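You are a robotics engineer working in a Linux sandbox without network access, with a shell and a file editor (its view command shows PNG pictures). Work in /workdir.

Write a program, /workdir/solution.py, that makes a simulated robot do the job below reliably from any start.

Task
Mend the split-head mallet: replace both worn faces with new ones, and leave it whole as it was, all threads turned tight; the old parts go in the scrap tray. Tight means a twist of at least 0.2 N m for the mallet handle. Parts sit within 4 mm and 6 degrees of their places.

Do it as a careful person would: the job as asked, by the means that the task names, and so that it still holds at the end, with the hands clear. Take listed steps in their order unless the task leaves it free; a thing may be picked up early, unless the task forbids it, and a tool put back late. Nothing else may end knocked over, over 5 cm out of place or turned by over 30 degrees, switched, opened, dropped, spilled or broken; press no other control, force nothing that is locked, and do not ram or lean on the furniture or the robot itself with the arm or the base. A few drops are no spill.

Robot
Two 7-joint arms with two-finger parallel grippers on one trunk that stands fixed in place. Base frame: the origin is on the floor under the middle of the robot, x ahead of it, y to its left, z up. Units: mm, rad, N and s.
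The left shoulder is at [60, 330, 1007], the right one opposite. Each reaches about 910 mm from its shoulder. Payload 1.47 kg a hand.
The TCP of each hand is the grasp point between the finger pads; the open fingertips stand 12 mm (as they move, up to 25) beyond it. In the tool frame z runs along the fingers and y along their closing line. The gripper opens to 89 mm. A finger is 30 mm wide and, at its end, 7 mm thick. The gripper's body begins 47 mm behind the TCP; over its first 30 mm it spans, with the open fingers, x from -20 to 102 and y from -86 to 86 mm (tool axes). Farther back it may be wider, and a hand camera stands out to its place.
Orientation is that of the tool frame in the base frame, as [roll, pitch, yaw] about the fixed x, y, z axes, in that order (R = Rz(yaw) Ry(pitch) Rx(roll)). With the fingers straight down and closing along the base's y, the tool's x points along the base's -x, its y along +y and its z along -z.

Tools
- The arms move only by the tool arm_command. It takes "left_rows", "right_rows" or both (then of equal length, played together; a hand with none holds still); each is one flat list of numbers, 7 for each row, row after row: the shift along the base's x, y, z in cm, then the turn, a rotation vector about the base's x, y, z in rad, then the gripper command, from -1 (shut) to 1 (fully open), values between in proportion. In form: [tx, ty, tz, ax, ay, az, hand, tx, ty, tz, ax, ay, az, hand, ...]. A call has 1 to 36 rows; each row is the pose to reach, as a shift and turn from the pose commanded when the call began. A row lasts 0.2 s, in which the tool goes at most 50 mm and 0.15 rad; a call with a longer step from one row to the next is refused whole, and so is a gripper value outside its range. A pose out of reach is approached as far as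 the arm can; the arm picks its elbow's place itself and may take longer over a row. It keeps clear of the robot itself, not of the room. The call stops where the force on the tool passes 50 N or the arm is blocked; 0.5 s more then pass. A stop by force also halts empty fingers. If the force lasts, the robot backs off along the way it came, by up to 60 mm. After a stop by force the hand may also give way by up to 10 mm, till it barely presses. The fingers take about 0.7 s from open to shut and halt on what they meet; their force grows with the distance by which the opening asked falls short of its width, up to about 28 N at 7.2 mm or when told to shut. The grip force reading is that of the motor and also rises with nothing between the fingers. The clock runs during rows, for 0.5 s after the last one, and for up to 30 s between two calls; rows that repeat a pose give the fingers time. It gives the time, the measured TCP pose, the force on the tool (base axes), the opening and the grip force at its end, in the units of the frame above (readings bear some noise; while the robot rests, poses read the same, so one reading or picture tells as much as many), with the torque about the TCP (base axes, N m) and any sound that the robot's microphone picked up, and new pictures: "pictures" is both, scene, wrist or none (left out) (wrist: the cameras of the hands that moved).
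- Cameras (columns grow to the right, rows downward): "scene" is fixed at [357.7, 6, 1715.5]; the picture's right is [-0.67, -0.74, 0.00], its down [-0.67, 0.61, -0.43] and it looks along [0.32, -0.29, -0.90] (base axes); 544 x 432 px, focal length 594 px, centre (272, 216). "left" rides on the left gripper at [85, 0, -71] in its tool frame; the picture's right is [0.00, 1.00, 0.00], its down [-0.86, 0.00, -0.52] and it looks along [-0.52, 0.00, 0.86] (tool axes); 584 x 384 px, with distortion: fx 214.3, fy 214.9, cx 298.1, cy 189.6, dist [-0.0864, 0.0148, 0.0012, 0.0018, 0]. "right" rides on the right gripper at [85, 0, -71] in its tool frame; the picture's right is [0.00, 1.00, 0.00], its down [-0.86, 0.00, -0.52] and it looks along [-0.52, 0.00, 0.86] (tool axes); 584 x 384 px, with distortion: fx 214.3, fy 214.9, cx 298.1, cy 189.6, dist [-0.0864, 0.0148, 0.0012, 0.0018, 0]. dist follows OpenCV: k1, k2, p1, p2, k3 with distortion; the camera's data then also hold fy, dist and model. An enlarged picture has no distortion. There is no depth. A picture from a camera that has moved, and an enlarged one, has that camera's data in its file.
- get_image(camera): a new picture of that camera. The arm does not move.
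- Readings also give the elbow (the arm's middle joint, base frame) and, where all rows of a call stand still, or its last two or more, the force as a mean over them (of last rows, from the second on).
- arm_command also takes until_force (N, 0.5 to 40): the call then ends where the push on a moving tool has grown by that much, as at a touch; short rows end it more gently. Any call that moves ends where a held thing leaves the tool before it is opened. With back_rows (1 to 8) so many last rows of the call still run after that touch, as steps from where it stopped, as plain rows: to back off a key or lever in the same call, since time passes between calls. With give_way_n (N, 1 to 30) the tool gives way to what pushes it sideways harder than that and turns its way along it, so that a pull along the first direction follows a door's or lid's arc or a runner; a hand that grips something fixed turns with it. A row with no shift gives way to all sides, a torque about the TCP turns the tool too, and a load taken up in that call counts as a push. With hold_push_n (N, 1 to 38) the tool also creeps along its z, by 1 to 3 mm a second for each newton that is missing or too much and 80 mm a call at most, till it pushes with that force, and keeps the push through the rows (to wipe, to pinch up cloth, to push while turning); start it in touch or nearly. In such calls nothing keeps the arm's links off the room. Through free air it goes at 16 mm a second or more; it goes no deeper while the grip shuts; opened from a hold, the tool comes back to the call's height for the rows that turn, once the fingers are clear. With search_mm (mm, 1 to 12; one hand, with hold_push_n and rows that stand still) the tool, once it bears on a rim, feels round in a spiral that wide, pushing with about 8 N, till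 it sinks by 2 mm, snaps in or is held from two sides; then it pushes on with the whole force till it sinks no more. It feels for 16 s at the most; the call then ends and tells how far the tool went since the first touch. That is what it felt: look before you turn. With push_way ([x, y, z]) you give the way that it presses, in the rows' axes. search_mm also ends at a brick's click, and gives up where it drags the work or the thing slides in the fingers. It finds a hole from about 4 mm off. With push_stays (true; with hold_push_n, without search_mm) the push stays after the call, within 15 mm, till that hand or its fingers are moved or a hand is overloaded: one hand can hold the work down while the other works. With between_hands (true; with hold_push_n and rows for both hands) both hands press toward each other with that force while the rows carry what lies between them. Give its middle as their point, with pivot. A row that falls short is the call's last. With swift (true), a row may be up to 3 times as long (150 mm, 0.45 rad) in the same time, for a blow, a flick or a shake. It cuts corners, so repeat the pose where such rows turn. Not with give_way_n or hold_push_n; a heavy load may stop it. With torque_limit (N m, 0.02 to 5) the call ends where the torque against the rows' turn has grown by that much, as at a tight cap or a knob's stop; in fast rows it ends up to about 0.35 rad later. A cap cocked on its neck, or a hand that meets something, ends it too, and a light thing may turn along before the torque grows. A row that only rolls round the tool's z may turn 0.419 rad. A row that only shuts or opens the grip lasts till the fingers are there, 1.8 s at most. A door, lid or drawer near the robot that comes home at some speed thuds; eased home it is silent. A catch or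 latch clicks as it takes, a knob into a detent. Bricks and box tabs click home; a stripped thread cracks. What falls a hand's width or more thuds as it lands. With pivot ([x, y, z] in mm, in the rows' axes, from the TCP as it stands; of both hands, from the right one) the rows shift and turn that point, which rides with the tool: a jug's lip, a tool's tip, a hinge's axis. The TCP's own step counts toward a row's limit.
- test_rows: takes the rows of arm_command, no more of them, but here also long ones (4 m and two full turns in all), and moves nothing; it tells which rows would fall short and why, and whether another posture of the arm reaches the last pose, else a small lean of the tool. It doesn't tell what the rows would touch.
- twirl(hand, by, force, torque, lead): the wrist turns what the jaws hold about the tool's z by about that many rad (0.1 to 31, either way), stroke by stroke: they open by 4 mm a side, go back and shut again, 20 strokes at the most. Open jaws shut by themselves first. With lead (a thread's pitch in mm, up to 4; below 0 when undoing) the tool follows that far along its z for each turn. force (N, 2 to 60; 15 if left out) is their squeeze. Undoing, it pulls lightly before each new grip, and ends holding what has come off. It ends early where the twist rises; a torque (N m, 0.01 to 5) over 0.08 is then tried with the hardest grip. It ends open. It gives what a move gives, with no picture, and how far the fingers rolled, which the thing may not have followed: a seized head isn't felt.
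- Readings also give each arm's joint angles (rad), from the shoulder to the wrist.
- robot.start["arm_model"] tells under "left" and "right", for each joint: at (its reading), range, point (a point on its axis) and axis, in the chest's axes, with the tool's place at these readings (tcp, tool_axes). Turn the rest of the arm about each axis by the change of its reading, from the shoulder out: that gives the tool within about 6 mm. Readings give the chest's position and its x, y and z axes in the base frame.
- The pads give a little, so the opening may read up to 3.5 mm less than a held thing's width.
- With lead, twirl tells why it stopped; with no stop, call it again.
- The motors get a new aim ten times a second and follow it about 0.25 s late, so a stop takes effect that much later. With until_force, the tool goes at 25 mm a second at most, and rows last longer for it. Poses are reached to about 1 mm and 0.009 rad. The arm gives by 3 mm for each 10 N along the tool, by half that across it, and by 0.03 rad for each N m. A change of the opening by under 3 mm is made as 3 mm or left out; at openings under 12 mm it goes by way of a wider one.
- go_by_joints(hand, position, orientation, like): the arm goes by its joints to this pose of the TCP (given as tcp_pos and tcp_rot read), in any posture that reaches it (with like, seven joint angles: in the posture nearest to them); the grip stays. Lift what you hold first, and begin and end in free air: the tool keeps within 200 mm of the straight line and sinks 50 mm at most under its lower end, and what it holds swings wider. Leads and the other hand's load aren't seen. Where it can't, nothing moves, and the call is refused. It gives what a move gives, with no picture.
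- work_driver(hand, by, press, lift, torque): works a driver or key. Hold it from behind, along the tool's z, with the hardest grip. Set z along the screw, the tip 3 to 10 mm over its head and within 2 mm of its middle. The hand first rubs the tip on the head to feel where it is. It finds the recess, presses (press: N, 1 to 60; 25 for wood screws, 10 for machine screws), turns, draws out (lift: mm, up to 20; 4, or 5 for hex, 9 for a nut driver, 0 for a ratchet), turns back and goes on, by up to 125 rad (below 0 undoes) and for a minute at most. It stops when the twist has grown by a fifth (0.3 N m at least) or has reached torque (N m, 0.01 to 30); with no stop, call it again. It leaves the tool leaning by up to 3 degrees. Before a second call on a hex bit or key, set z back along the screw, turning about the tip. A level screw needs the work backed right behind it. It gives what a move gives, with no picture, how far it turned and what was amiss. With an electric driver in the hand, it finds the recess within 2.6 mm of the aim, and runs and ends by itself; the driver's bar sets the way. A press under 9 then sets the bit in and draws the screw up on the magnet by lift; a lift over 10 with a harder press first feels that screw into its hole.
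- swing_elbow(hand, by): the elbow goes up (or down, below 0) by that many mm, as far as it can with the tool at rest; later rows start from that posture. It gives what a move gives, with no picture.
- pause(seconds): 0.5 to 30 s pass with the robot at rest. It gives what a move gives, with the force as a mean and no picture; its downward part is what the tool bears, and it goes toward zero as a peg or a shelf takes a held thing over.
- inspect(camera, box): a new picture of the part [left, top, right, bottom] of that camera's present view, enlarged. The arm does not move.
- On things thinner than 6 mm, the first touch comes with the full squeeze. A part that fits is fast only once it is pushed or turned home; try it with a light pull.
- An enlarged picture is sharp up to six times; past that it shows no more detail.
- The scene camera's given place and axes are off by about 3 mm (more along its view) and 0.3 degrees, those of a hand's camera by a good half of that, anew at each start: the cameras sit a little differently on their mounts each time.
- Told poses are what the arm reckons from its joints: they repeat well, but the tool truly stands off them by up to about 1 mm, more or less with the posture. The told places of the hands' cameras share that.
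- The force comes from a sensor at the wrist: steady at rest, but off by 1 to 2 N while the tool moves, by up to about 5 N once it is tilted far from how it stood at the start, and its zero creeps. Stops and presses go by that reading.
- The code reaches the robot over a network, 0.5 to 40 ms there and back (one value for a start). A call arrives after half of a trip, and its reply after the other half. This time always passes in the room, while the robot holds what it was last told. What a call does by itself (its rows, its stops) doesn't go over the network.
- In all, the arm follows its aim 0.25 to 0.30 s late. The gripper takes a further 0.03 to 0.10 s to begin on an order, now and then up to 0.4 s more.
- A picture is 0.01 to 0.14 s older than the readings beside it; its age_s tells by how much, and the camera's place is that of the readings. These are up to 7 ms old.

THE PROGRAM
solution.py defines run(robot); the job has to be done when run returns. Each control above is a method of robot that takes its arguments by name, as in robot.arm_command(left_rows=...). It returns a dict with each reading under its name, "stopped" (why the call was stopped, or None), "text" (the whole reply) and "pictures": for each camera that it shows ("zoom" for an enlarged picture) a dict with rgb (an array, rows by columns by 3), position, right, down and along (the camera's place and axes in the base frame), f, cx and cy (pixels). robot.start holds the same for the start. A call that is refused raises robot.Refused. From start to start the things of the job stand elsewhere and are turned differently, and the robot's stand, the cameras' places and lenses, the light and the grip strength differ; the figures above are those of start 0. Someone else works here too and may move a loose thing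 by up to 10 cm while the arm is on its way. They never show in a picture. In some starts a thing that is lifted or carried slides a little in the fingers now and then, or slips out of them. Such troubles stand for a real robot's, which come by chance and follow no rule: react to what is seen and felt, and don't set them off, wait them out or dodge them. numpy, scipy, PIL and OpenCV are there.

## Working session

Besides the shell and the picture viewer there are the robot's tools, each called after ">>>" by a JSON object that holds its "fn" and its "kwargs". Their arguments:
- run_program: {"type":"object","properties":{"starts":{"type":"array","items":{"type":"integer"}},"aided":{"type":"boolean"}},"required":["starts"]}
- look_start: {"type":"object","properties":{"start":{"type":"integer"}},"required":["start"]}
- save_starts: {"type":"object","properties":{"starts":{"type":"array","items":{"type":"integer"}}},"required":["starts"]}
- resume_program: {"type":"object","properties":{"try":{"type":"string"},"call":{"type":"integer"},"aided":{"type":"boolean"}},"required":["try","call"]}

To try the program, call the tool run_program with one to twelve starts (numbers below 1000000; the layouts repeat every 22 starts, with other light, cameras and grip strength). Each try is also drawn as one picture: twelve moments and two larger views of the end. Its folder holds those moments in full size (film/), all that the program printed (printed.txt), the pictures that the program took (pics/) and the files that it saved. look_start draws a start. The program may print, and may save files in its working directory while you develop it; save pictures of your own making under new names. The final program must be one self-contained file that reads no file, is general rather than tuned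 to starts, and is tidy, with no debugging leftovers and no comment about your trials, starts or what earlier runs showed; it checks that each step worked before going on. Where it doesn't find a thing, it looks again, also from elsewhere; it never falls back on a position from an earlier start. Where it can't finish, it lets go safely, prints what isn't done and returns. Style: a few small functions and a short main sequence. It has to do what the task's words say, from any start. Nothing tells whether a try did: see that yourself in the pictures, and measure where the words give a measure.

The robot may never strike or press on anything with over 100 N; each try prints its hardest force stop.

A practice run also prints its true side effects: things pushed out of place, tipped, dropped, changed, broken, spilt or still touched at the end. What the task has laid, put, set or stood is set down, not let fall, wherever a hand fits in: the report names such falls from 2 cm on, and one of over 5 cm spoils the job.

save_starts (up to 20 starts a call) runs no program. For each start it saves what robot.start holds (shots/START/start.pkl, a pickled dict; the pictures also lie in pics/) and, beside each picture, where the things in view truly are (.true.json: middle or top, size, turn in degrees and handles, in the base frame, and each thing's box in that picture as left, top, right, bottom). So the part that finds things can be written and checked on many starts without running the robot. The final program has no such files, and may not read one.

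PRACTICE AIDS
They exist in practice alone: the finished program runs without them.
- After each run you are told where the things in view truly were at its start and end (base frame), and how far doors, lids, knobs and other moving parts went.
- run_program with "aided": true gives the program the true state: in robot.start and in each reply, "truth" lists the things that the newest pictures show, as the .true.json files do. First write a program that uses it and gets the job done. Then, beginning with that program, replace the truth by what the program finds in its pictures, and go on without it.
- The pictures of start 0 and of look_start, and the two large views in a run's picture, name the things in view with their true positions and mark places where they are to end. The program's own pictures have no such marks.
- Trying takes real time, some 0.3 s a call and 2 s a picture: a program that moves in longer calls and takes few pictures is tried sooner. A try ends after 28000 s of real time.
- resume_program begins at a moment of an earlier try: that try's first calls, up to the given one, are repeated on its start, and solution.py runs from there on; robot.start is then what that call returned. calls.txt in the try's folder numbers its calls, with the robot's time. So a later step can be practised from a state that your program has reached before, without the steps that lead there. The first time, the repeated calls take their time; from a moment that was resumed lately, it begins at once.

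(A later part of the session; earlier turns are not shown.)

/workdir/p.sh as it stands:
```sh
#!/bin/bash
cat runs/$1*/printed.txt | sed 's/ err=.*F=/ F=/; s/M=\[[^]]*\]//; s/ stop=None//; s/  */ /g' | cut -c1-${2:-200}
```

>>> {"fn": "run_program", "kwargs": {"starts": [6,9,20,3], "aided": true}}

```text
start 6: the program ran to its end; ended at 350 s after 145 calls; force stops 0; side effects: sm crown tipped; sm crown was pushed out of place; picture: runs/011_start6/film.png
truly, at the start (base frame, mm): new face middle [840.0, -441.0, 757.0], turned 21.0 degrees; new face middle [595.0, -314.0, 757.0], turned 12.0 degrees; mallet jaw middle [705.0, -130.0, 793.0], turned -90.0 degrees; mallet handle middle [705.0, -130.0, 917.0], turned -90.0 degrees; worn face middle [705.0, -95.0, 776.0], turned -177.0 degrees; worn face middle [705.0, -165.0, 776.0], turned -165.0 degrees; scrap top [620.0, 31.0, 744.0], turned 76.0 degrees
truly, at the end (base frame, mm): new face middle [702.0, -118.0, 771.0], turned 74.0 degrees; mallet jaw middle [719.0, -212.0, 765.0], turned -91.0 degrees; mallet handle middle [638.0, -236.0, 754.0], turned 15.0 degrees; worn face middle [612.0, -1.0, 763.0], turned -13.0 degrees; worn face middle [624.0, 45.0, 763.0], turned -12.0 degrees; scrap top [620.0, 31.0, 744.0], turned 76.0 degrees; mallet crown middle [719.0, -49.0, 769.0], turned 72.0 degrees; mallet leaflet middle [824.0, -63.0, 890.0], turned -88.0 degrees; scrap tray middle [620.0, 31.0, 753.0], turned 76.0 degrees; nail set middle [684.0, 216.0, 756.0], turned -90.0 degrees; green curved claw hammer middle [690.0, 314.0, 751.0], turned -90.0 degrees; yellow tack hammer middle [678.0, 448.0, 748.0], turned -90.0 degrees; hammer peg middle [622.0, 561.0, 782.0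], turned -90.0 degrees; hammer peg middle [664.0, 561.0, 782.0], turned -90.0 degrees; hammer peg middle [706.0, 561.0, 782.0], turned -90.0 degrees; hammer peg middle [622.0, 609.0, 782.0], turned -90.0 degrees
0.12  1.32  1.01] stop=None
[l jaws] t=308.9 pos=[ 606.  -110.9  880.1] err=[ 1.  -0.9 -2.9] rerr=[0.17 0.08 0.09] F=[ 2.8 -1.7  5.3] M=[0.56, 0.7, -0.05] open=59.5 gf=0.2 q=[ 0.37  0.88  0.4   1.96  0.02 -0.95 -0.33] stop=None
[l move] t=310.0 pos=[531.5 -47.8 906.6] err=[ 0.49  0.11 -2.28] rerr=[0.17 0.08 0.09] F=[ 2.7 -1.7  5.5] M=[0.57, 0.71, -0.05] open=59.5 gf=0.0 q=[ 0.28  0.64  0.43  2.37  0.01 -1.12 -0.27] stop=None
[l move] t=312.4 pos=[519.8 249.5 997. ] err=[-0.2 -0.5 -3. ] rerr=[0.13 0.39 0.3 ] F=[ 2.7 -1.2  4.9] M=[0.38, 0.7, -0.03] open=59.5 gf=0.0 q=[-0.36  0.08  0.11  2.76 -0.85 -1.09  0.23] stop=None
[r yaw] t=317.8 pos=[ 604.7 -110.  1002.2] err=[-0.3  0.  -0.8] rerr=[ 0.05 -0.1  -0.52] F=[0.1 0.  0. ] M=[-0.01, 0.02, -0.01] open=26.7 gf=27.6 q=[ 0.27  0.39  0.14  1.43 -0.06  1.32 -2.19] stop=None
[r move] t=319.8 pos=[ 704.5 -129.8 1002.5] err=[-0.5  0.2 -0.5] rerr=[ 0.02 -0.14  0.  ] F=[ 0.2 -0.3 -0.3] M=[0.03, 0.04, -0.01] open=26.7 gf=27.8 q=[ 0.26  0.9   0.12  0.6  -0.09  1.64 -2.29] stop=None
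   see mallet handle [([704.0, -130.0, 931.0], 150.0, 1)]
[r move] t=322.2 pos=[ 704.3 -130.1  984.6] err=[-0.7 -0.1 -0.4] rerr=[ 0.02 -0.14  0.  ] F=[0.3 0.  0.1] M=[-0.03, 0.03, -0.01] open=26.7 gf=27.3 q=[ 0.25  0.84  0.12  0.76 -0.09  1.54 -2.29] stop=None
   see mallet handle [([703.0, -130.0, 914.0], 150.0, 1)]
[r twirl] t=344.5 pos=[ 703.5 -130.4  980.1] err=[0. 0. 0.] rerr=[0. 0. 0.] F=[0.3 0.1 0.1] M=[-0.04, 0.04, -0.01] open=0.0 gf=22.9 q=[ 0.34  0.82 -0.08  0.81  0.05  1.51 -0.24] stop=the grip shut on nothing

stops so far: 1
fingers rolled: 5.236
strokes: 2
stopped: the grip shut on nothing
   see mallet handle [([638.0, -236.0, 754.0], 15.0, 90)]
[r jaws] t=346.1 pos=[ 703.5 -130.4  980.1] err=[0. 0. 0.] rerr=[0. 0. 0.] F=[0.2 0.1 0.1] M=[-0.02, 0.04, -0.01] open=88.7 gf=0.1 q=[ 0.34  0.82 -0.08  0.81  0.05  1.51 -0.24] stop=None
[r move] t=346.8 pos=[ 704.4 -130.2  984.1] err=[-0.6 -0.2 -0.9] rerr=[ 0.39 -0.04 -0.06] F=[0.3 0.1 0.1] M=[-0.05, 0.04, -0.01] open=88.7 gf=0.1 q=[ 0.33  0.84 -0.07  0.76  0.06  1.54 -0.24] stop=None
[r yaw] t=348.2 pos=[ 705.  -130.2  985.1] err=[ 0.  -0.2  0.1] rerr=[-0.09  0.11 -0.34] F=[ 0.2 -0.1  0. ] M=[-0.01, 0.03, -0.01] open=88.7 gf=0.0 q=[ 0.36  0.86 -0.15  0.72  0.11  1.56  0.27] stop=None
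[r move] t=350.2 pos=[ 584.7 -130.1  989.7] err=[-0.3 -0.1 -0.3] rerr=[-0.09  0.   -0.11] F=[ 0.3 -0.1 -0.1] M=[-0.01, 0.06, -0.01] open=88.7 gf=0.1 q=[ 0.49  0.3  -0.15  1.59  0.04  1.25  0.34] stop=None

start 9: the program ran to its end; ended at 346 s after 145 calls; force stops 0; side effects: none; picture: runs/011_start9/film.png
truly, at the start (base frame, mm): new face middle [725.0, -551.0, 757.0], turned -36.0 degrees; new face middle [675.0, -412.0, 757.0], turned -24.0 degrees; mallet jaw middle [705.0, -230.0, 793.0], turned -90.0 degrees; mallet handle middle [705.0, -230.0, 917.0], turned -90.0 degrees; worn face middle [705.0, -195.0, 776.0], turned -177.0 degrees; worn face middle [705.0, -265.0, 776.0], turned -165.0 degrees; scrap top [628.0, -18.0, 744.0], turned -116.0 degrees; scrap tray middle [628.0, -18.0, 753.0], turned -116.0 degrees
truly, at the end (base frame, mm): new face middle [753.0, -403.0, 759.0], turned 163.0 degrees; new face middle [705.0, -124.0, 757.0], turned -59.0 degrees; mallet jaw middle [788.0, -229.0, 758.0], turned -90.0 degrees; mallet handle middle [612.0, -264.0, 760.0], turned -118.0 degrees; worn face middle [613.0, -48.0, 763.0], turned -25.0 degrees; worn face middle [635.0, -3.0, 763.0], turned -26.0 degrees; scrap top [628.0, -18.0, 744.0], turned -116.0 degrees; mallet crown middle [698.0, -230.0, 786.0], turned -90.0 degrees; mallet leaflet middle [852.0, -230.0, 890.0], turned -90.0 degrees; scrap tray middle [628.0, -18.0, 753.0], turned -116.0 degrees; nail set middle [684.0, 116.0, 756.0], turned -90.0 degrees; green curved claw hammer middle [690.0, 214.0, 751.0], turned -90.0 degrees
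27  0.88] stop=None
[l jaws] t=304.2 pos=[ 605.3 -210.6  881.6] err=[ 0.3 -0.6 -1.4] rerr=[ 0.13  0.19 -0.2 ] F=[ 0.2 -1.  -2.8] M=[-0.27, -0.23, 0.13] open=59.6 gf=0.0 q=[ 0.63  1.    0.32  1.62  0.24 -0.81 -0.4 ] stop=None
[l move] t=306.1 pos=[ 531.5 -149.2  906.6] err=[ 0.49 -1.29 -2.28] rerr=[ 0.14  0.18 -0.13] F=[ 0.4 -1.  -2.8] M=[-0.27, -0.23, 0.12] open=59.6 gf=0.2 q=[ 0.54  0.75  0.4   2.08  0.24 -1.01 -0.36] stop=None
[l move] t=309.1 pos=[519.5 249.2 997.7] err=[-0.5 -0.8 -2.3] rerr=[ 0.22 -0.13 -0.42] F=[ 0.3 -0.6 -2.9] M=[-0.23, -0.28, 0.09] open=59.6 gf=0.0 q=[-0.3   0.09  0.04  2.75 -0.87 -1.1   0.23] stop=None
[r yaw] t=314.5 pos=[ 604.7 -210.8 1002.2] err=[-0.3 -0.8 -0.8] rerr=[-0.24  0.   -0.29] F=[-0.6  0.1 -0.3] M=[0.0, -0.07, 0.0] open=26.9 gf=27.8 q=[ 0.05  0.28  0.2   1.58 -0.06  1.28 -2.36] stop=None
[r move] t=316.4 pos=[ 704.6 -230.  1003.2] err=[-0.4  0.   0.2] rerr=[-0.29 -0.09 -0.4 ] F=[-0.4  0.1 -0.2] M=[-0.01, -0.06, 0.0] open=26.9 gf=28.1 q=[ 0.07  0.7   0.17  0.94 -0.11  1.5  -2.41] stop=None
   see mallet handle [([704.0, -231.0, 933.0], 150.0, 0)]
[r move] t=318.8 pos=[ 704.6 -230.6  985. ] err=[-0.4 -0.6  0. ] rerr=[-0.35 -0.19 -0.4 ] F=[-0.1 -0.4 -0.2] M=[0.02, -0.16, 0.01] open=26.9 gf=27.6 q=[ 0.06  0.69  0.17  1.02 -0.12  1.44 -2.41] stop=None
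   see mallet handle [([704.0, -232.0, 915.0], 150.0, 0)]
[r twirl] t=341.0 pos=[ 706.1 -231.6  979.9] err=[0. 0. 0.] rerr=[0. 0. 0.] F=[-0.3 -0.1  0. ] M=[0.03, -0.04, 0.01] open=0.0 gf=22.9 q=[ 0.2   0.7  -0.09  1.    0.06  1.45 -0.22] stop=the grip shut on nothing

fingers rolled: 5.411
strokes: 2
stopped: the grip shut on nothing
   see mallet handle [([612.0, -264.0, 760.0], -118.0, 93)]
[r jaws] t=342.4 pos=[ 706.1 -231.6  979.9] err=[0. 0. 0.] rerr=[0. 0. 0.] F=[-0.5 -0.1  0.2] M=[0.03, -0.07, 0.01] open=88.8 gf=0.0 q=[ 0.2   0.7  -0.09  1.    0.06  1.45 -0.22] stop=None
[r move] t=343.1 pos=[ 704.9 -229.6  985.2] err=[-0.1  0.4  0.2] rerr=[-0.09 -0.03 -0.  ] F=[-0.5 -0.2 -0.2] M=[0.03, -0.07, 0.0] open=88.8 gf=0.0 q=[ 0.21  0.69 -0.09  1.01  0.06  1.44 -0.21] stop=None
[r yaw] t=344.3 pos=[ 704.5 -230.4  985.4] err=[-0.5 -0.4  0.4] rerr=[-0.03 -0.11 -0.06] F=[-0.7  0.1 -0.7] M=[-0.01, -0.09, 0.01] open=88.8 gf=0.0 q=[ 0.24  0.69 -0.15  1.02  0.09  1.44  0.11] stop=None
[r move] t=346.3 pos=[ 584.5 -229.8  990.2] err=[-0.5  0.2  0.2] rerr=[ 0.03 -0.23  0.11] F=[-0.1 -0.5 -0.2] M=[0.08, -0.01, 0.0] open=88.8 gf=0.0 q=[ 0.32  0.2  -0.14  1.73  0.03  1.21  0.17] stop=None

start 20: the program crashed; ended at 214 s after 57 calls; force stops 0; side effects: sm worn2 is still touched; sm handle is still touched; picture: runs/011_start20/film.png
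truly, at the start (base frame, mm): new face middle [642.0, -210.0, 757.0], turned 51.0 degrees; new face middle [732.0, -286.0, 757.0], turned 45.0 degrees; mallet jaw middle [705.0, -130.0, 793.0], turned -90.0 degrees; mallet handle middle [705.0, -130.0, 917.0], turned -90.0 degrees; worn face middle [705.0, -95.0, 776.0], turned -177.0 degrees; worn face middle [705.0, -165.0, 776.0], turned -165.0 degrees; scrap top [700.0, 57.0, 744.0], turned -88.0 degrees; scrap tray middle [700.0, 57.0, 753.0], turned -88.0 degrees
truly, at the end (base frame, mm): new face middle [642.0, -210.0, 757.0], turned 51.0 degrees; new face middle [732.0, -286.0, 757.0], turned 45.0 degrees; mallet jaw middle [582.0, -130.0, 760.0], turned 2.0 degrees; mallet handle middle [560.0, 310.0, 934.0], turned -15.0 degrees; worn face middle [703.0, 24.0, 763.0], turned 3.0 degrees; worn face middle [699.0, -169.0, 843.0], turned 177.0 degrees; scrap top [700.0, 57.0, 744.0], turned -88.0 degrees; mallet crown middle [707.0, -130.0, 787.0], turned -92.0 degrees; mallet leaflet middle [838.0, -45.0, 890.0], turned -92.0 degrees; nail set middle [684.0, 216.0, 756.0], turned -90.0 degrees; green curved claw hammer middle [690.0, 314.0, 751.0], turned -90.0 degrees; yellow tack hammer middle [678.0, 448.0, 748.0], turned -90.0 degrees; scrap tray middle [700.0, 57.0, 753.0], turned -88.0 degrees; hammer peg middle [622.0, 561.0, 782.0], turned -90.0 degrees; hammer peg middle [664.0, 561.0, 782.0], turned -90.0 degrees; hammer peg middle [706.0, 561.0, 782.0], turned -90.0 degrees
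s=[697.3  38.2 874.7] err=[ 0.3 -1.   0.4] rerr=[ 0.   -0.06 -0.01] F=[ 0.  -0.4  0. ] M=[0.05, 0.0, 0.03] open=43.2 gf=0.1 q=[ 0.3   0.88  0.37  1.14 -0.34  0.91 -0.93] stop=None
   see worn face [([703.0, 24.0, 763.0], 3.0, 90), ([706.0, -166.0, 776.0], -180.0, 90)]
[r move] t=202.1 pos=[ 703.4 -183.1  883.5] err=[-1.6   1.9   0.45] rerr=[-0.07  0.22  0.2 ] F=[-0.6  0.2  0.2] M=[-0.01, -0.05, 0.01] open=43.2 gf=0.1 q=[-0.15  0.59  0.43  1.6  -0.21  0.75 -1.29] stop=None
[r yaw] t=206.8 pos=[ 703.7 -185.3  882.6] err=[-1.3  -0.3  -0.45] rerr=[ 0.45 -0.2  23.46] F=[ 0.2  0.1 -0.3] M=[-0.03, 0.04, 0.0] open=43.2 gf=0.0 q=[ 0.31  1.2  -0.18  0.38  0.01  1.77  1.41] stop=None
[r move] t=208.0 pos=[ 703.8 -186.4  882.2] err=[-1.2  -1.4  -0.85] rerr=[-5.   -3.26 22.48] F=[-0.1 -0.3 -0.4] M=[0.03, -0.02, 0.02] open=43.2 gf=0.1 q=[ 0.37  0.7  -0.18  1.31  0.03  1.08  1.4 ] stop=None
[r jaws] t=208.9 pos=[ 703.7 -186.1  882.7] err=[-1.3  -1.1  -0.35] rerr=[-5.   -3.26 22.48] F=[ 0.1 -0.1 -0.1] M=[0.0, 0.02, 0.0] open=50.4 gf=0.0 q=[ 0.37  0.7  -0.18  1.31  0.03  1.08  1.4 ] stop=None
[r move] t=210.6 pos=[ 705.2 -185.2  795.1] err=[ 0.2  -0.2   2.05] rerr=[-4.85 -3.4  22.48] F=[ 0.  -0.4  3.3] M=[0.11, -0.07, 0.01] open=50.8 gf=1.0 q=[ 0.37  0.81 -0.17  1.38  0.04  0.9   1.41] stop=None
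[r jaws] t=212.1 pos=[ 707.1 -184.9  796.6] err=[2.1  0.1  3.55] rerr=[-4.78 -3.79 22.33] F=[4.2 0.1 4.1] M=[0.12, -0.1, -0.07] open=41.2 gf=27.8 q=[ 0.37  0.81 -0.17  1.38  0.04  0.89  1.41] stop=None
[r move] t=213.8 pos=[ 703.5 -188.   862.9] err=[-1.5  -1.   -0.15] rerr=[-5.   -3.26 22.48] F=[-0.1 -0.4 -0.6] M=[0.05, -0.02, 0.03] open=41.2 gf=28.3 q=[ 0.37  0.72 -0.18  1.35  0.03  1.03  1.4 ] stop=None
Traceback (most recent call last):
  File "solution.py", line 223, in run
    scrap(a, M, 1); scrap(a, M, -1)
                    ~~~~~^^^^^^^^^^
  File "solution.py", line 151, in scrap
    a.move(p + 2 * out + [0, 0, 70], step=12); check(a, 36, 'worn')
                                               ~~~~~^^^^^^^^^^^^^^^
  File "solution.py", line 113, in check
    if abs(a.opening - w) > 4: raise RuntimeError(f'LOST {what} opening {a.opening}')
                               ^^^^^^^^^^^^^^^^^^^^^^^^^^^^^^^^^^^^^^^^^^^^^^^^^^^^^^
RuntimeError: LOST worn opening 41.2

start 3: the program ran to its end; ended at 331 s after 145 calls; force stops 0; side effects: none; picture: runs/011_start3/film.png
truly, at the start (base frame, mm): new face middle [726.0, -366.0, 757.0], turned -29.0 degrees; new face middle [608.0, -405.0, 757.0], turned 8.0 degrees; mallet jaw middle [705.0, -230.0, 793.0], turned -90.0 degrees; mallet handle middle [705.0, -230.0, 917.0], turned -90.0 degrees; worn face middle [705.0, -195.0, 776.0], turned -177.0 degrees; worn face middle [705.0, -265.0, 776.0], turned -165.0 degrees; scrap top [652.0, -62.0, 744.0], turned -176.0 degrees
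truly, at the end (base frame, mm): new face middle [703.0, -287.0, 781.0], turned -161.0 degrees; new face middle [705.0, -205.0, 774.0], turned -132.0 degrees; mallet jaw middle [776.0, -249.0, 756.0], turned -95.0 degrees; mallet handle middle [664.0, -153.0, 756.0], turned 123.0 degrees; worn face middle [619.0, -67.0, 763.0], turned 95.0 degrees; worn face middle [671.0, -62.0, 763.0], turned 94.0 degrees; scrap top [651.0, -61.0, 744.0], turned -176.0 degrees; mallet crown middle [704.0, -251.0, 790.0], turned -91.0 degrees; mallet leaflet middle [852.0, -230.0, 890.0], turned -90.0 degrees; scrap tray middle [651.0, -61.0, 753.0], turned -176.0 degrees; nail set middle [684.0, 116.0, 756.0], turned -90.0 degrees; green curved claw hammer middle [690.0, 214.0, 751.0], turned -90.0 degrees
0.06  1.27  0.88] stop=None
[l jaws] t=288.2 pos=[ 604.5 -210.4  880.6] err=[-0.5 -0.4 -2.4] rerr=[ 0.08  0.01 -0.37] F=[-0.4  0.1  0.3] M=[0.03, 0.0, 0.01] open=59.7 gf=0.0 q=[ 0.62  1.01  0.34  1.62  0.23 -0.82 -0.41] stop=None
[l move] t=289.3 pos=[ 531.4 -148.   906.9] err=[ 0.39 -0.09 -1.98] rerr=[ 0.05  0.03 -0.42] F=[-0.4  0.1  0.2] M=[0.01, -0.02, 0.02] open=59.7 gf=0.1 q=[ 0.53  0.76  0.42  2.08  0.23 -1.02 -0.37] stop=None
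[l move] t=292.3 pos=[519.7 250.1 998.5] err=[-0.3  0.1 -1.5] rerr=[ 0.15  0.24 -0.4 ] F=[0.  0.1 0. ] M=[0.0, -0.02, 0.0] open=59.7 gf=0.0 q=[-0.32  0.08  0.06  2.75 -0.89 -1.09  0.25] stop=None
[r yaw] t=297.6 pos=[ 605.2 -209.6 1002.8] err=[ 0.2  0.4 -0.2] rerr=[ 0.06  0.29 -0.06] F=[ 0.8  0.1 -0.2] M=[-0.02, 0.13, 0.0] open=26.7 gf=27.3 q=[ 0.07  0.29  0.17  1.58 -0.05  1.29 -2.37] stop=None
[r move] t=300.4 pos=[ 705.2 -229.7 1003.1] err=[0.2 0.3 0.1] rerr=[-0.08  0.51 -0.11] F=[-0.1  0.3 -0.1] M=[-0.11, 0.15, 0.02] open=26.7 gf=27.6 q=[ 0.08  0.72  0.15  0.91 -0.1   1.52 -2.42] stop=None
   see mallet handle [([691.0, -224.0, 936.0], -29.0, 10)]
[r move] t=302.7 pos=[ 705.4 -229.4  984.9] err=[ 0.4  0.6 -0.1] rerr=[-0.03  0.35 -0.17] F=[-0.1  0.2  0.1] M=[-0.06, 0.07, 0.01] open=26.7 gf=27.1 q=[ 0.07  0.7   0.15  0.99 -0.1   1.46 -2.42] stop=None
   see mallet handle [([691.0, -223.0, 918.0], -29.0, 11)]
[r twirl] t=325.6 pos=[ 705.4 -227.8  980. ] err=[0. 0. 0.] rerr=[0. 0. 0.] F=[ 0.4 -0.2 -0.3] M=[0.02, 0.07, 0.0] open=0.0 gf=22.6 q=[ 0.22  0.69 -0.11  1.02  0.07  1.43 -0.22] stop=the grip shut on nothing

fingers rolled: 5.411
strokes: 2
stopped: the grip shut on nothing
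   see mallet handle [([664.0, -153.0, 756.0], 123.0, 91)]
[r jaws] t=327.0 pos=[ 705.4 -227.8  979.9] err=[ 0.   0.  -0.1] rerr=[0. 0. 0.] F=[ 0.5 -0.1 -0.4] M=[0.02, 0.08, 0.01] open=88.8 gf=0.1 q=[ 0.22  0.69 -0.11  1.02  0.07  1.43 -0.22] stop=None
[r move] t=327.7 pos=[ 705.3 -230.5  985. ] err=[ 0.3 -0.5  0. ] rerr=[-0.16 -0.18 -0.  ] F=[ 0.5  0.3 -0.3] M=[-0.04, 0.09, 0.01] open=88.8 gf=0.0 q=[ 0.22  0.69 -0.11  1.01  0.07  1.44 -0.22] stop=None
[r yaw] t=328.9 pos=[ 704.8 -229.8  985.1] err=[-0.2  0.2  0.1] rerr=[-0.21 -0.11 -0.11] F=[ 0.7  0.3 -0.4] M=[-0.06, 0.11, 0.0] open=88.8 gf=0.1 q=[ 0.25  0.69 -0.16  1.01  0.1   1.44  0.11] stop=None
[r move] t=330.8 pos=[ 584.6 -230.3  989.3] err=[-0.4 -0.3 -0.7] rerr=[-0.21 -0.17 -0.  ] F=[ 0.3  0.4 -0.4] M=[-0.05, 0.04, 0.02] open=88.8 gf=0.1 q=[ 0.34  0.2  -0.16  1.73  0.03  1.21  0.17] stop=None
```

```bash
cd /workdir; for s in 6 9 3; do echo == $s; ./p.sh 011_start$s 150 | sed 's/stop=stopped in row/STOP/; s/(right hand): the force.*/force/; s/\.0//g' | awk '/see new face/{f=1} f' | grep -v "jaws" | sed 's/ gf=[0-9.]*//' | head -42 | cut -c1-135; done
```

```text
== 6
 see new face [([840, -441, 757], 21, 0), ([595, -314, 757], 12, 0)]
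[r joints] t=242.4 pos=[ 551.3 -315. 875.6] F=[-1.1 -3.1 -1.1] open=51.5 q=[ 06 0.41 -04 2.75 -01 -1.15 02]
 see new face [([840, -441, 757], 21, 0), ([595, -314, 757], 12, 0)]
[r move] t=243.4 pos=[ 581.4 -314.6 815.5] F=[-0.9 -2.8 -0.9] open=51.1 q=[ 06 0.69 -03 2.56 01 -1.25 02]
[r move] t=244.6 pos=[ 581.3 -314.9 785.1] F=[-1.3 -3. -1. ] open=51.1 q=[ 06 0.81 -03 2.51 01 -1.31 02]
 see new face [([840, -441, 757], 21, 0), ([595, -315, 757], 12, 0)]
[r move] t=248.1 pos=[ 551.3 -316.1 885.7] F=[-0.9 -2.8 -1.7] open=37.2 q=[ 07 0.36 -03 2.77 01 -1.12 01]
 see new face [([840, -441, 757], 21, 0), ([565, -316, 856], 12, 0)]
[r joints] t=250.2 pos=[ 687.9 -221.6 836.2] F=[-0.9 -1.1 -1.3] open=37.2 q=[-0.35 0.57 0.45 2.12 -0.36 -0.17 -0.23] stop=stopped (righ
 see new face [([840, -441, 757], 21, 0), ([690, -224, 804], 39, 24)]
[r move] t=253.2 pos=[701.6 -58.8 807.9] F=[-2.5 -0.3 8.2] open=37.2 q=[ 0.46 19 0.19 0.88 -0.68 1.32 -0.74]
 see new face [([840, -441, 757], 21, 0), ([701, -75, 810], -102, 167)]
[r move] t=254.4 pos=[701.5 -57.9 808. ] F=[-0.4 -1.9 0.8] open=37.2 q=[ 0.47 1.1 0.19 0.87 -0.68 1.33 -0.74] STOP 3 (right han
[r move] t=255.6 pos=[701.8 -58.3 808.1] F=[ 0.1 -1.9 1.3] open=37.2 q=[ 0.47 19 0.19 0.87 -0.68 1.32 -0.74] STOP 3 (right ha
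[r move] t=256.9 pos=[701.7 -57.8 807.9] F=[-0.4 -2.1 1.6] open=37.2 q=[ 0.47 1.1 0.19 0.87 -0.68 1.33 -0.74] STOP 4 (right han
 see new face [([840, -441, 757], 21, 0), ([701, -74, 810], -102, 167)]
[r move] t=259.8 pos=[702.1 -48.2 896.6] F=[ 0. -1.8 0.3] open=48 q=[ 0.52 1.1 0.18 0.62 -0.65 1.54 -0.85]
 see new face [([840, -441, 757], 21, 0), ([749, 23, 759], -136, 90)]
 see mallet crown [([708, -86, 790], 73, 90)]
[r joints] t=262.6 pos=[ 580.1 -250.5 1060.3] F=[-0.5 -2.2 -0.5] open=48 q=[ 04 -0.28 0.1 2.41 -0.33 0.24 0.45]
 see new face [([840, -441, 757], 21, 0), ([749, 23, 759], -136, 90)]
[r joints] t=265.9 pos=[710.8 3.2 878. ] F=[-1.2 -1.2 -1.6] open=52.1 q=[ 0.34 0.79 0.2 1.86 0.11 -0.64 -0.21]
 see new face [([840, -441, 757], 21, 0), ([749, 23, 759], -136, 90)]
[r move] t=267.1 pos=[736.8 16.7 816.6] F=[-1.2 -1.4 -1.6] open=52.1 q=[ 0.36 12 0.19 1.64 08 -0.65 -0.21]
[r move] t=268.2 pos=[736.4 16.7 787.6] F=[-1.1 -1.3 -1.6] open=52.1 q=[ 0.36 1.1 0.19 1.59 06 -0.69 -0.21]
 see new face [([840, -441, 757], 21, 0), ([749, 24, 759], -137, 90)]
[r move] t=271.9 pos=[709.7 2.6 887.2] F=[-1.3 -1.5 -2. ] open=39.1 q=[ 0.34 0.77 0.2 1.87 0.1 -0.63 -0.2 ]
 see new face [([840, -441, 757], 21, 0), ([722, 10, 858], -137, 90)]
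[r joints] t=275 pos=[ 702.2 -198. 879.3] F=[-0.3 0.4 -1.3] open=38.8 q=[ 0.31 0.58 -0.28 1.6 0.77 0.88 1.14]
 see new face [([840, -441, 757], 21, 0), ([706, -170, 864], 125, 117)]
[r move] t=276.4 pos=[ 702.4 -198. 801. ] F=[-0.3 0.6 -1.2] open=38.8 q=[ 0.28 0.71 -0.22 1.62 0.86 0.75 13]
 see new face [([840, -441, 757], 21, 0), ([706, -170, 786], 125, 117)]
[r move] t=277.7 pos=[ 702.3 -197.9 794.8] F=[ 0.2 0.5 -0.5] open=38.8 q=[ 0.28 0.72 -0.21 1.62 0.87 0.74 12] STOP 4 (right h
[r move] t=279.1 pos=[ 702.5 -195.7 794.8] F=[ 0. 1.1 -0.4] open=38.8 q=[ 0.28 0.72 -0.21 1.62 0.87 0.74 12] STOP 4 (right ha
[r move] t=280.2 pos=[ 702.3 -196.6 794.7] F=[ 0.3 0.9 -0.4] open=38.8 q=[ 0.28 0.72 -0.21 1.62 0.87 0.74 12] STOP 3 (right h
 see new face [([840, -441, 757], 21, 0), ([706, -168, 780], 125, 117)]
[r move] t=283.2 pos=[ 701.3 -206.3 885.2] F=[ 0. 0.5 -0.7] open=48.4 q=[ 0.29 0.57 -0.27 1.6 0.76 0.89 1.14]
 see new face [([840, -441, 757], 21, 0), ([711, -139, 771], 98, 90)]
 see mallet crown [([708, -86, 790], 73, 90)]
[r move] t=286.6 pos=[ 582.2 -129.6 881. ] F=[ 0.4 -0.1 0.1] open=48.4 q=[ 0.51 0.39 -0.16 1.8 08 0.96 0.32]
 see mallet jaw [([582, -130, 760], 1, 0)]
[r move] t=289.1 pos=[ 582.2 -130. 790.5] F=[ 0.1 -0.1 0.1] open=45.3 q=[ 0.49 0.53 -0.14 1.86 0.1 0.76 0.3 ]
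== 9
 see new face [([725, -551, 757], -36, 0), ([675, -412, 757], -24, 0)]
[r joints] t=237.2 pos=[ 631.8 -407. 875.3] F=[ 1.7 -1.9 -0.8] open=52.4 q=[-0.15 0.51 02 2.47 0. -0.97 -01]
 see new face [([725, -551, 757], -36, 0), ([675, -412, 757], -24, 0)]
[r move] t=238.2 pos=[ 661.4 -409.5 816.1] F=[ 1.8 -2.1 -0.6] open=52.4 q=[-0.15 0.75 02 2.29 0. -13 -01]
[r move] t=239.3 pos=[ 661.9 -409.5 786.1] F=[ 1.6 -2.1 -1.1] open=52.4 q=[-0.14 0.85 01 2.23 0. -18 -01]
 see new face [([725, -551, 757], -36, 0), ([675, -412, 757], -24, 0)]
[r move] t=243 pos=[ 631.6 -405.2 885.8] F=[ 1.7 -2. -1.2] open=37.5 q=[-0.14 0.47 02 2.48 0. -0.94 -0. ]
 see new face [([725, -551, 757], -36, 0), ([645, -408, 857], -24, 0)]
[r joints] t=246.2 pos=[ 702. -162.9 878.9] F=[ 0.5 -0.1 0. ] open=37.5 q=[ 0.4 0.75 0. 1.27 -0.53 1.17 -0.9 ]
 see new face [([725, -551, 757], -36, 0), ([705, -192, 865], -3, 92)]
[r move] t=247.6 pos=[ 702.9 -161.5 802. ] F=[ 0.2 -0.2 -0.1] open=37.5 q=[ 0.41 0.86 -01 1.31 -0.56 13 -0.82]
 see new face [([725, -551, 757], -36, 0), ([706, -191, 787], -3, 92)]
[r move] t=249 pos=[ 702.7 -161.9 791. ] F=[ 0.5 -0.1 -0.3] open=37.5 q=[ 0.41 0.87 -01 1.31 -0.56 12 -0.81]
[r move] t=250.9 pos=[ 702. -166. 791.5] F=[0.5 0.8 0. ] open=37.5 q=[ 0.4 0.86 -01 1.33 -0.57 1. -0.81] STOP 4 (right hand):
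[r move] t=252 pos=[ 702. -165.9 790.5] F=[0.6 0.2 0.5] open=37.5 q=[ 0.4 0.86 -01 1.33 -0.57 1. -0.81] STOP 3 (right hand)
 see new face [([725, -551, 757], -36, 0), ([705, -195, 776], -3, 92)]
[r move] t=255 pos=[ 702.8 -155.5 881.2] F=[ 0.3 -0.2 0.5] open=47.6 q=[ 0.41 0.76 01 1.25 -0.53 1.18 -0.89]
 see new face [([725, -551, 757], -36, 0), ([702, -195, 776], 0, 90)]
 see mallet crown [([697, -230, 786], -90, 26)]
[r joints] t=257.2 pos=[ 579.6 -250.5 1060.1] F=[ 1.1 -1.1 -0.5] open=47.6 q=[ 0. -0.28 0.14 2.41 -0.31 0.24 0.43]
 see new face [([725, -551, 757], -36, 0), ([702, -195, 776], 0, 90)]
[r joints] t=260.2 pos=[ 687.9 -529.4 875.7] F=[ 1.8 -2. -0.2] open=51.5 q=[ 0.13 0.69 -0.34 2.13 0.38 -0.73 08]
 see new face [([725, -551, 757], -36, 0), ([702, -195, 776], 0, 90)]
[r move] t=261.2 pos=[ 713.2 -543.6 816.4] F=[ 2.1 -1.5 0. ] open=51.5 q=[ 07 0.91 -0.31 1.95 0.36 -0.76 0.14]
[r move] t=262.4 pos=[ 712.7 -544.2 785.8] F=[ 2.2 -1.8 -0.2] open=51.5 q=[ 05 1. -0.3 1.91 0.36 -0.8 0.16]
 see new face [([724, -552, 757], -37, 0), ([702, -195, 776], 0, 90)]
[r move] t=265.5 pos=[ 687.3 -528.4 886. ] F=[ 2.2 -2. -0.3] open=37.5 q=[ 0.14 0.66 -0.35 2.14 0.39 -0.72 07]
 see new face [([699, -536, 857], -37, 0), ([702, -195, 776], 0, 90)]
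[r joints] t=268.3 pos=[ 702.1 -297.3 879. ] F=[-0.5 -0.6 -1.1] open=37.5 q=[ 07 0.57 -0.18 1.59 0.7 0.94 13]
 see new face [([705, -270, 864], -2, 90), ([702, -195, 776], 0, 90)]
[r move] t=269.9 pos=[ 702.2 -298.1 800.7] F=[-0.6 -0.5 -1.3] open=37.5 q=[ 04 0.7 -0.14 1.61 0.78 0.81 0.92]
 see new face [([705, -270, 786], -2, 90), ([704, -195, 776], 0, 90)]
[r move] t=271.3 pos=[ 702.5 -298.1 791.4] F=[-0.4 -0.3 -1. ] open=37.5 q=[ 04 0.72 -0.13 1.61 0.79 0.8 0.91]
[r move] t=272.6 pos=[ 702.5 -293.1 791.9] F=[-0.3 -1.7 -1. ] open=37.5 q=[ 05 0.71 -0.13 1.61 0.79 0.79 0.92]
[r move] t=273.8 pos=[ 702.4 -292.7 790.7] F=[ 0. -1.3 -0.5] open=37.5 q=[ 05 0.72 -0.13 1.61 0.79 0.79 0.92] STOP 3 (right h
 see new face [([705, -265, 776], -1, 90), ([705, -195, 776], 0, 90)]
[r move] t=276.8 pos=[ 701.8 -302.6 881. ] F=[-0.4 -0.3 -0.9] open=47.6 q=[ 05 0.57 -0.18 1.59 0.7 0.95 12]
 see new face [([705, -265, 776], 0, 90), ([705, -195, 776], 0, 90)]
 see mallet crown [([701, -230, 787], -90, 19)]
[r move] t=280.2 pos=[ 581.7 -229.6 880.4] F=[-0.3 0.2 -0.2] open=47.6 q=[ 0.26 0.3 -07 1.92 03 0.93 0.17]
 see mallet jaw [([580, -231, 760], 1, 0)]
[r move] t=283.3 pos=[ 579.5 -231. 790.6] F=[-0.2 0.2 0. ] open=44.4 q=[ 0.25 0.45 -06 2. 04 0.7 0.16]
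== 3
 see new face [([726, -366, 757], -29, 0), ([608, -405, 757], 8, 0)]
[r joints] t=220.9 pos=[ 565. -399.2 876. ] F=[ 1.7 1.3 -1.3] open=52.4 q=[-0.15 0.43 01 2.69 -0. -1.11 -01]
 see new face [([726, -366, 757], -29, 0), ([608, -405, 757], 8, 0)]
[r move] t=221.9 pos=[ 594.6 -403.6 815.2] F=[ 1.7 1. -1. ] open=52.4 q=[-0.15 0.7 01 2.51 -01 -1.2 -01]
[r move] t=223 pos=[ 594.8 -403.5 785.7] F=[ 1.6 1.5 -1.3] open=52.4 q=[-0.14 0.81 01 2.45 -01 -1.26 -01]
 see new face [([726, -366, 757], -29, 0), ([608, -405, 757], 8, 0)]
[r move] t=226.7 pos=[ 564.5 -399.2 885.4] F=[ 1.2 1.7 -1.9] open=37.5 q=[-0.14 0.38 01 2.71 01 -18 -01]
 see new face [([726, -366, 757], -29, 0), ([578, -401, 857], 8, 0)]
[r joints] t=230.1 pos=[ 702.1 -162.2 879.1] F=[ 1.1 1.5 -1.2] open=37.5 q=[ 0.41 0.75 -01 1.27 -0.52 1.16 -0.9 ]
 see new face [([726, -366, 757], -29, 0), ([704, -191, 866], -129, 94)]
[r move] t=231.5 pos=[ 702.5 -162.6 801.5] F=[ 0.9 1.3 -0.7] open=37.5 q=[ 0.41 0.85 -02 1.32 -0.55 13 -0.83]
 see new face [([726, -366, 757], -29, 0), ([705, -191, 789], -127, 94)]
[r move] t=232.9 pos=[ 702.6 -162.2 791.3] F=[ 0.5 0.9 -1.1] open=37.5 q=[ 0.41 0.87 -02 1.31 -0.55 12 -0.81]
[r move] t=234.2 pos=[ 701.9 -168. 791.5] F=[ 0.9 2.4 -0.9] open=37.5 q=[ 0.4 0.86 -03 1.33 -0.56 1. -0.82]
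[r move] t=235.7 pos=[ 703.1 -168.4 789. ] F=[1. 2.1 0. ] open=37.5 q=[ 0.41 0.87 -03 1.33 -0.56 1. -0.82] STOP 4 (right hand
 see new face [([726, -366, 757], -29, 0), ([705, -197, 776], -126, 94)]
[r move] t=238.6 pos=[ 702.2 -157.7 878.7] F=[ 1.2 1.6 -1.4] open=47.5 q=[ 0.41 0.76 -01 1.26 -0.52 1.17 -0.89]
 see new face [([726, -366, 757], -29, 0), ([705, -197, 776], -143, 93)]
 see mallet crown [([704, -232, 789], -91, 3)]
[r joints] t=240.8 pos=[ 579.9 -250.3 1060.5] F=[ 1.3 0.9 -0.3] open=47.5 q=[-0.13 -0.29 0.28 2.42 -0.18 0.23 0.33]
 see new face [([726, -366, 757], -29, 0), ([705, -197, 776], -143, 93)]
[r joints] t=243.7 pos=[ 682.6 -363.8 875.1] F=[ 1.1 1.5 -1.7] open=51.6 q=[-06 0.59 0. 2.3 0. -0.88 -0. ]
 see new face [([726, -366, 757], -29, 0), ([705, -197, 776], -143, 93)]
[r move] t=244.7 pos=[ 713.1 -365.1 816.6] F=[ 1.1 1.5 -1.5] open=51.6 q=[-06 0.82 0. 2.11 0. -0.92 -0. ]
[r move] t=245.8 pos=[ 713. -365.1 786.5] F=[ 1.4 1.2 -1.1] open=51.6 q=[-05 0.91 0. 26 0. -0.96 -0. ]
 see new face [([727, -365, 757], -28, 0), ([705, -197, 776], -143, 93)]
[r move] t=249.3 pos=[ 682.5 -363.7 886.4] F=[ 1.5 1.4 -2.6] open=38.1 q=[-06 0.55 0. 2.31 -0. -0.85 0. ]
 see new face [([697, -364, 857], -28, 0), ([705, -197, 776], -143, 93)]
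[r joints] t=252.3 pos=[ 702. -297.5 879. ] F=[ 0.1 -0.4 -0.6] open=38.1 q=[ 0.1 0.58 -0.23 1.59 0.73 0.95 12]
 see new face [([705, -269, 864], -179, 90), ([705, -197, 776], -143, 93)]
[r move] t=253.7 pos=[ 702.6 -297.9 801.7] F=[ 0.7 0. -0.3] open=38.1 q=[ 07 0.7 -0.18 1.61 0.81 0.83 0.91]
 see new face [([705, -269, 787], 180, 90), ([705, -197, 776], -143, 93)]
[r move] t=255.3 pos=[ 702.3 -297.7 795.1] F=[ 0. -0.1 0.3] open=38.1 q=[ 07 0.71 -0.17 1.61 0.82 0.82 0.9 ] STOP 4 (right ha
[r move] t=256.6 pos=[ 702.5 -296.7 795. ] F=[-0.2 -0.7 0.5] open=38.1 q=[ 07 0.71 -0.17 1.61 0.81 0.82 0.9 ] STOP 4 (right h
[r move] t=257.6 pos=[ 702.6 -296.7 794.9] F=[-0.2 0. 0.5] open=38.1 q=[ 07 0.71 -0.17 1.61 0.82 0.82 0.9 ] STOP 3 (right han
 see new face [([705, -268, 780], 179, 90), ([706, -197, 776], -144, 93)]
[r move] t=260.5 pos=[ 702.5 -307.1 885. ] F=[ 0. -0.2 -0.4] open=47.5 q=[ 08 0.57 -0.22 1.58 0.72 0.97 11]
 see new face [([705, -267, 780], -167, 87), ([706, -197, 776], -144, 93)]
 see mallet crown [([705, -231, 789], -90, 3)]
[r move] t=263.9 pos=[ 581.1 -231.2 879.9] F=[ 0.5 0.3 -0.5] open=47.5 q=[ 0.29 0.29 -0.11 1.93 04 0.92 0.15]
 see mallet jaw [([581, -230, 760], 2, 0)]
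[r move] t=266.9 pos=[ 581.5 -231.1 790.1] F=[ 0.3 0.7 -0.1] open=44.8 q=[ 0.28 0.45 -0.1 1.99 07 0.7 0.14]
```

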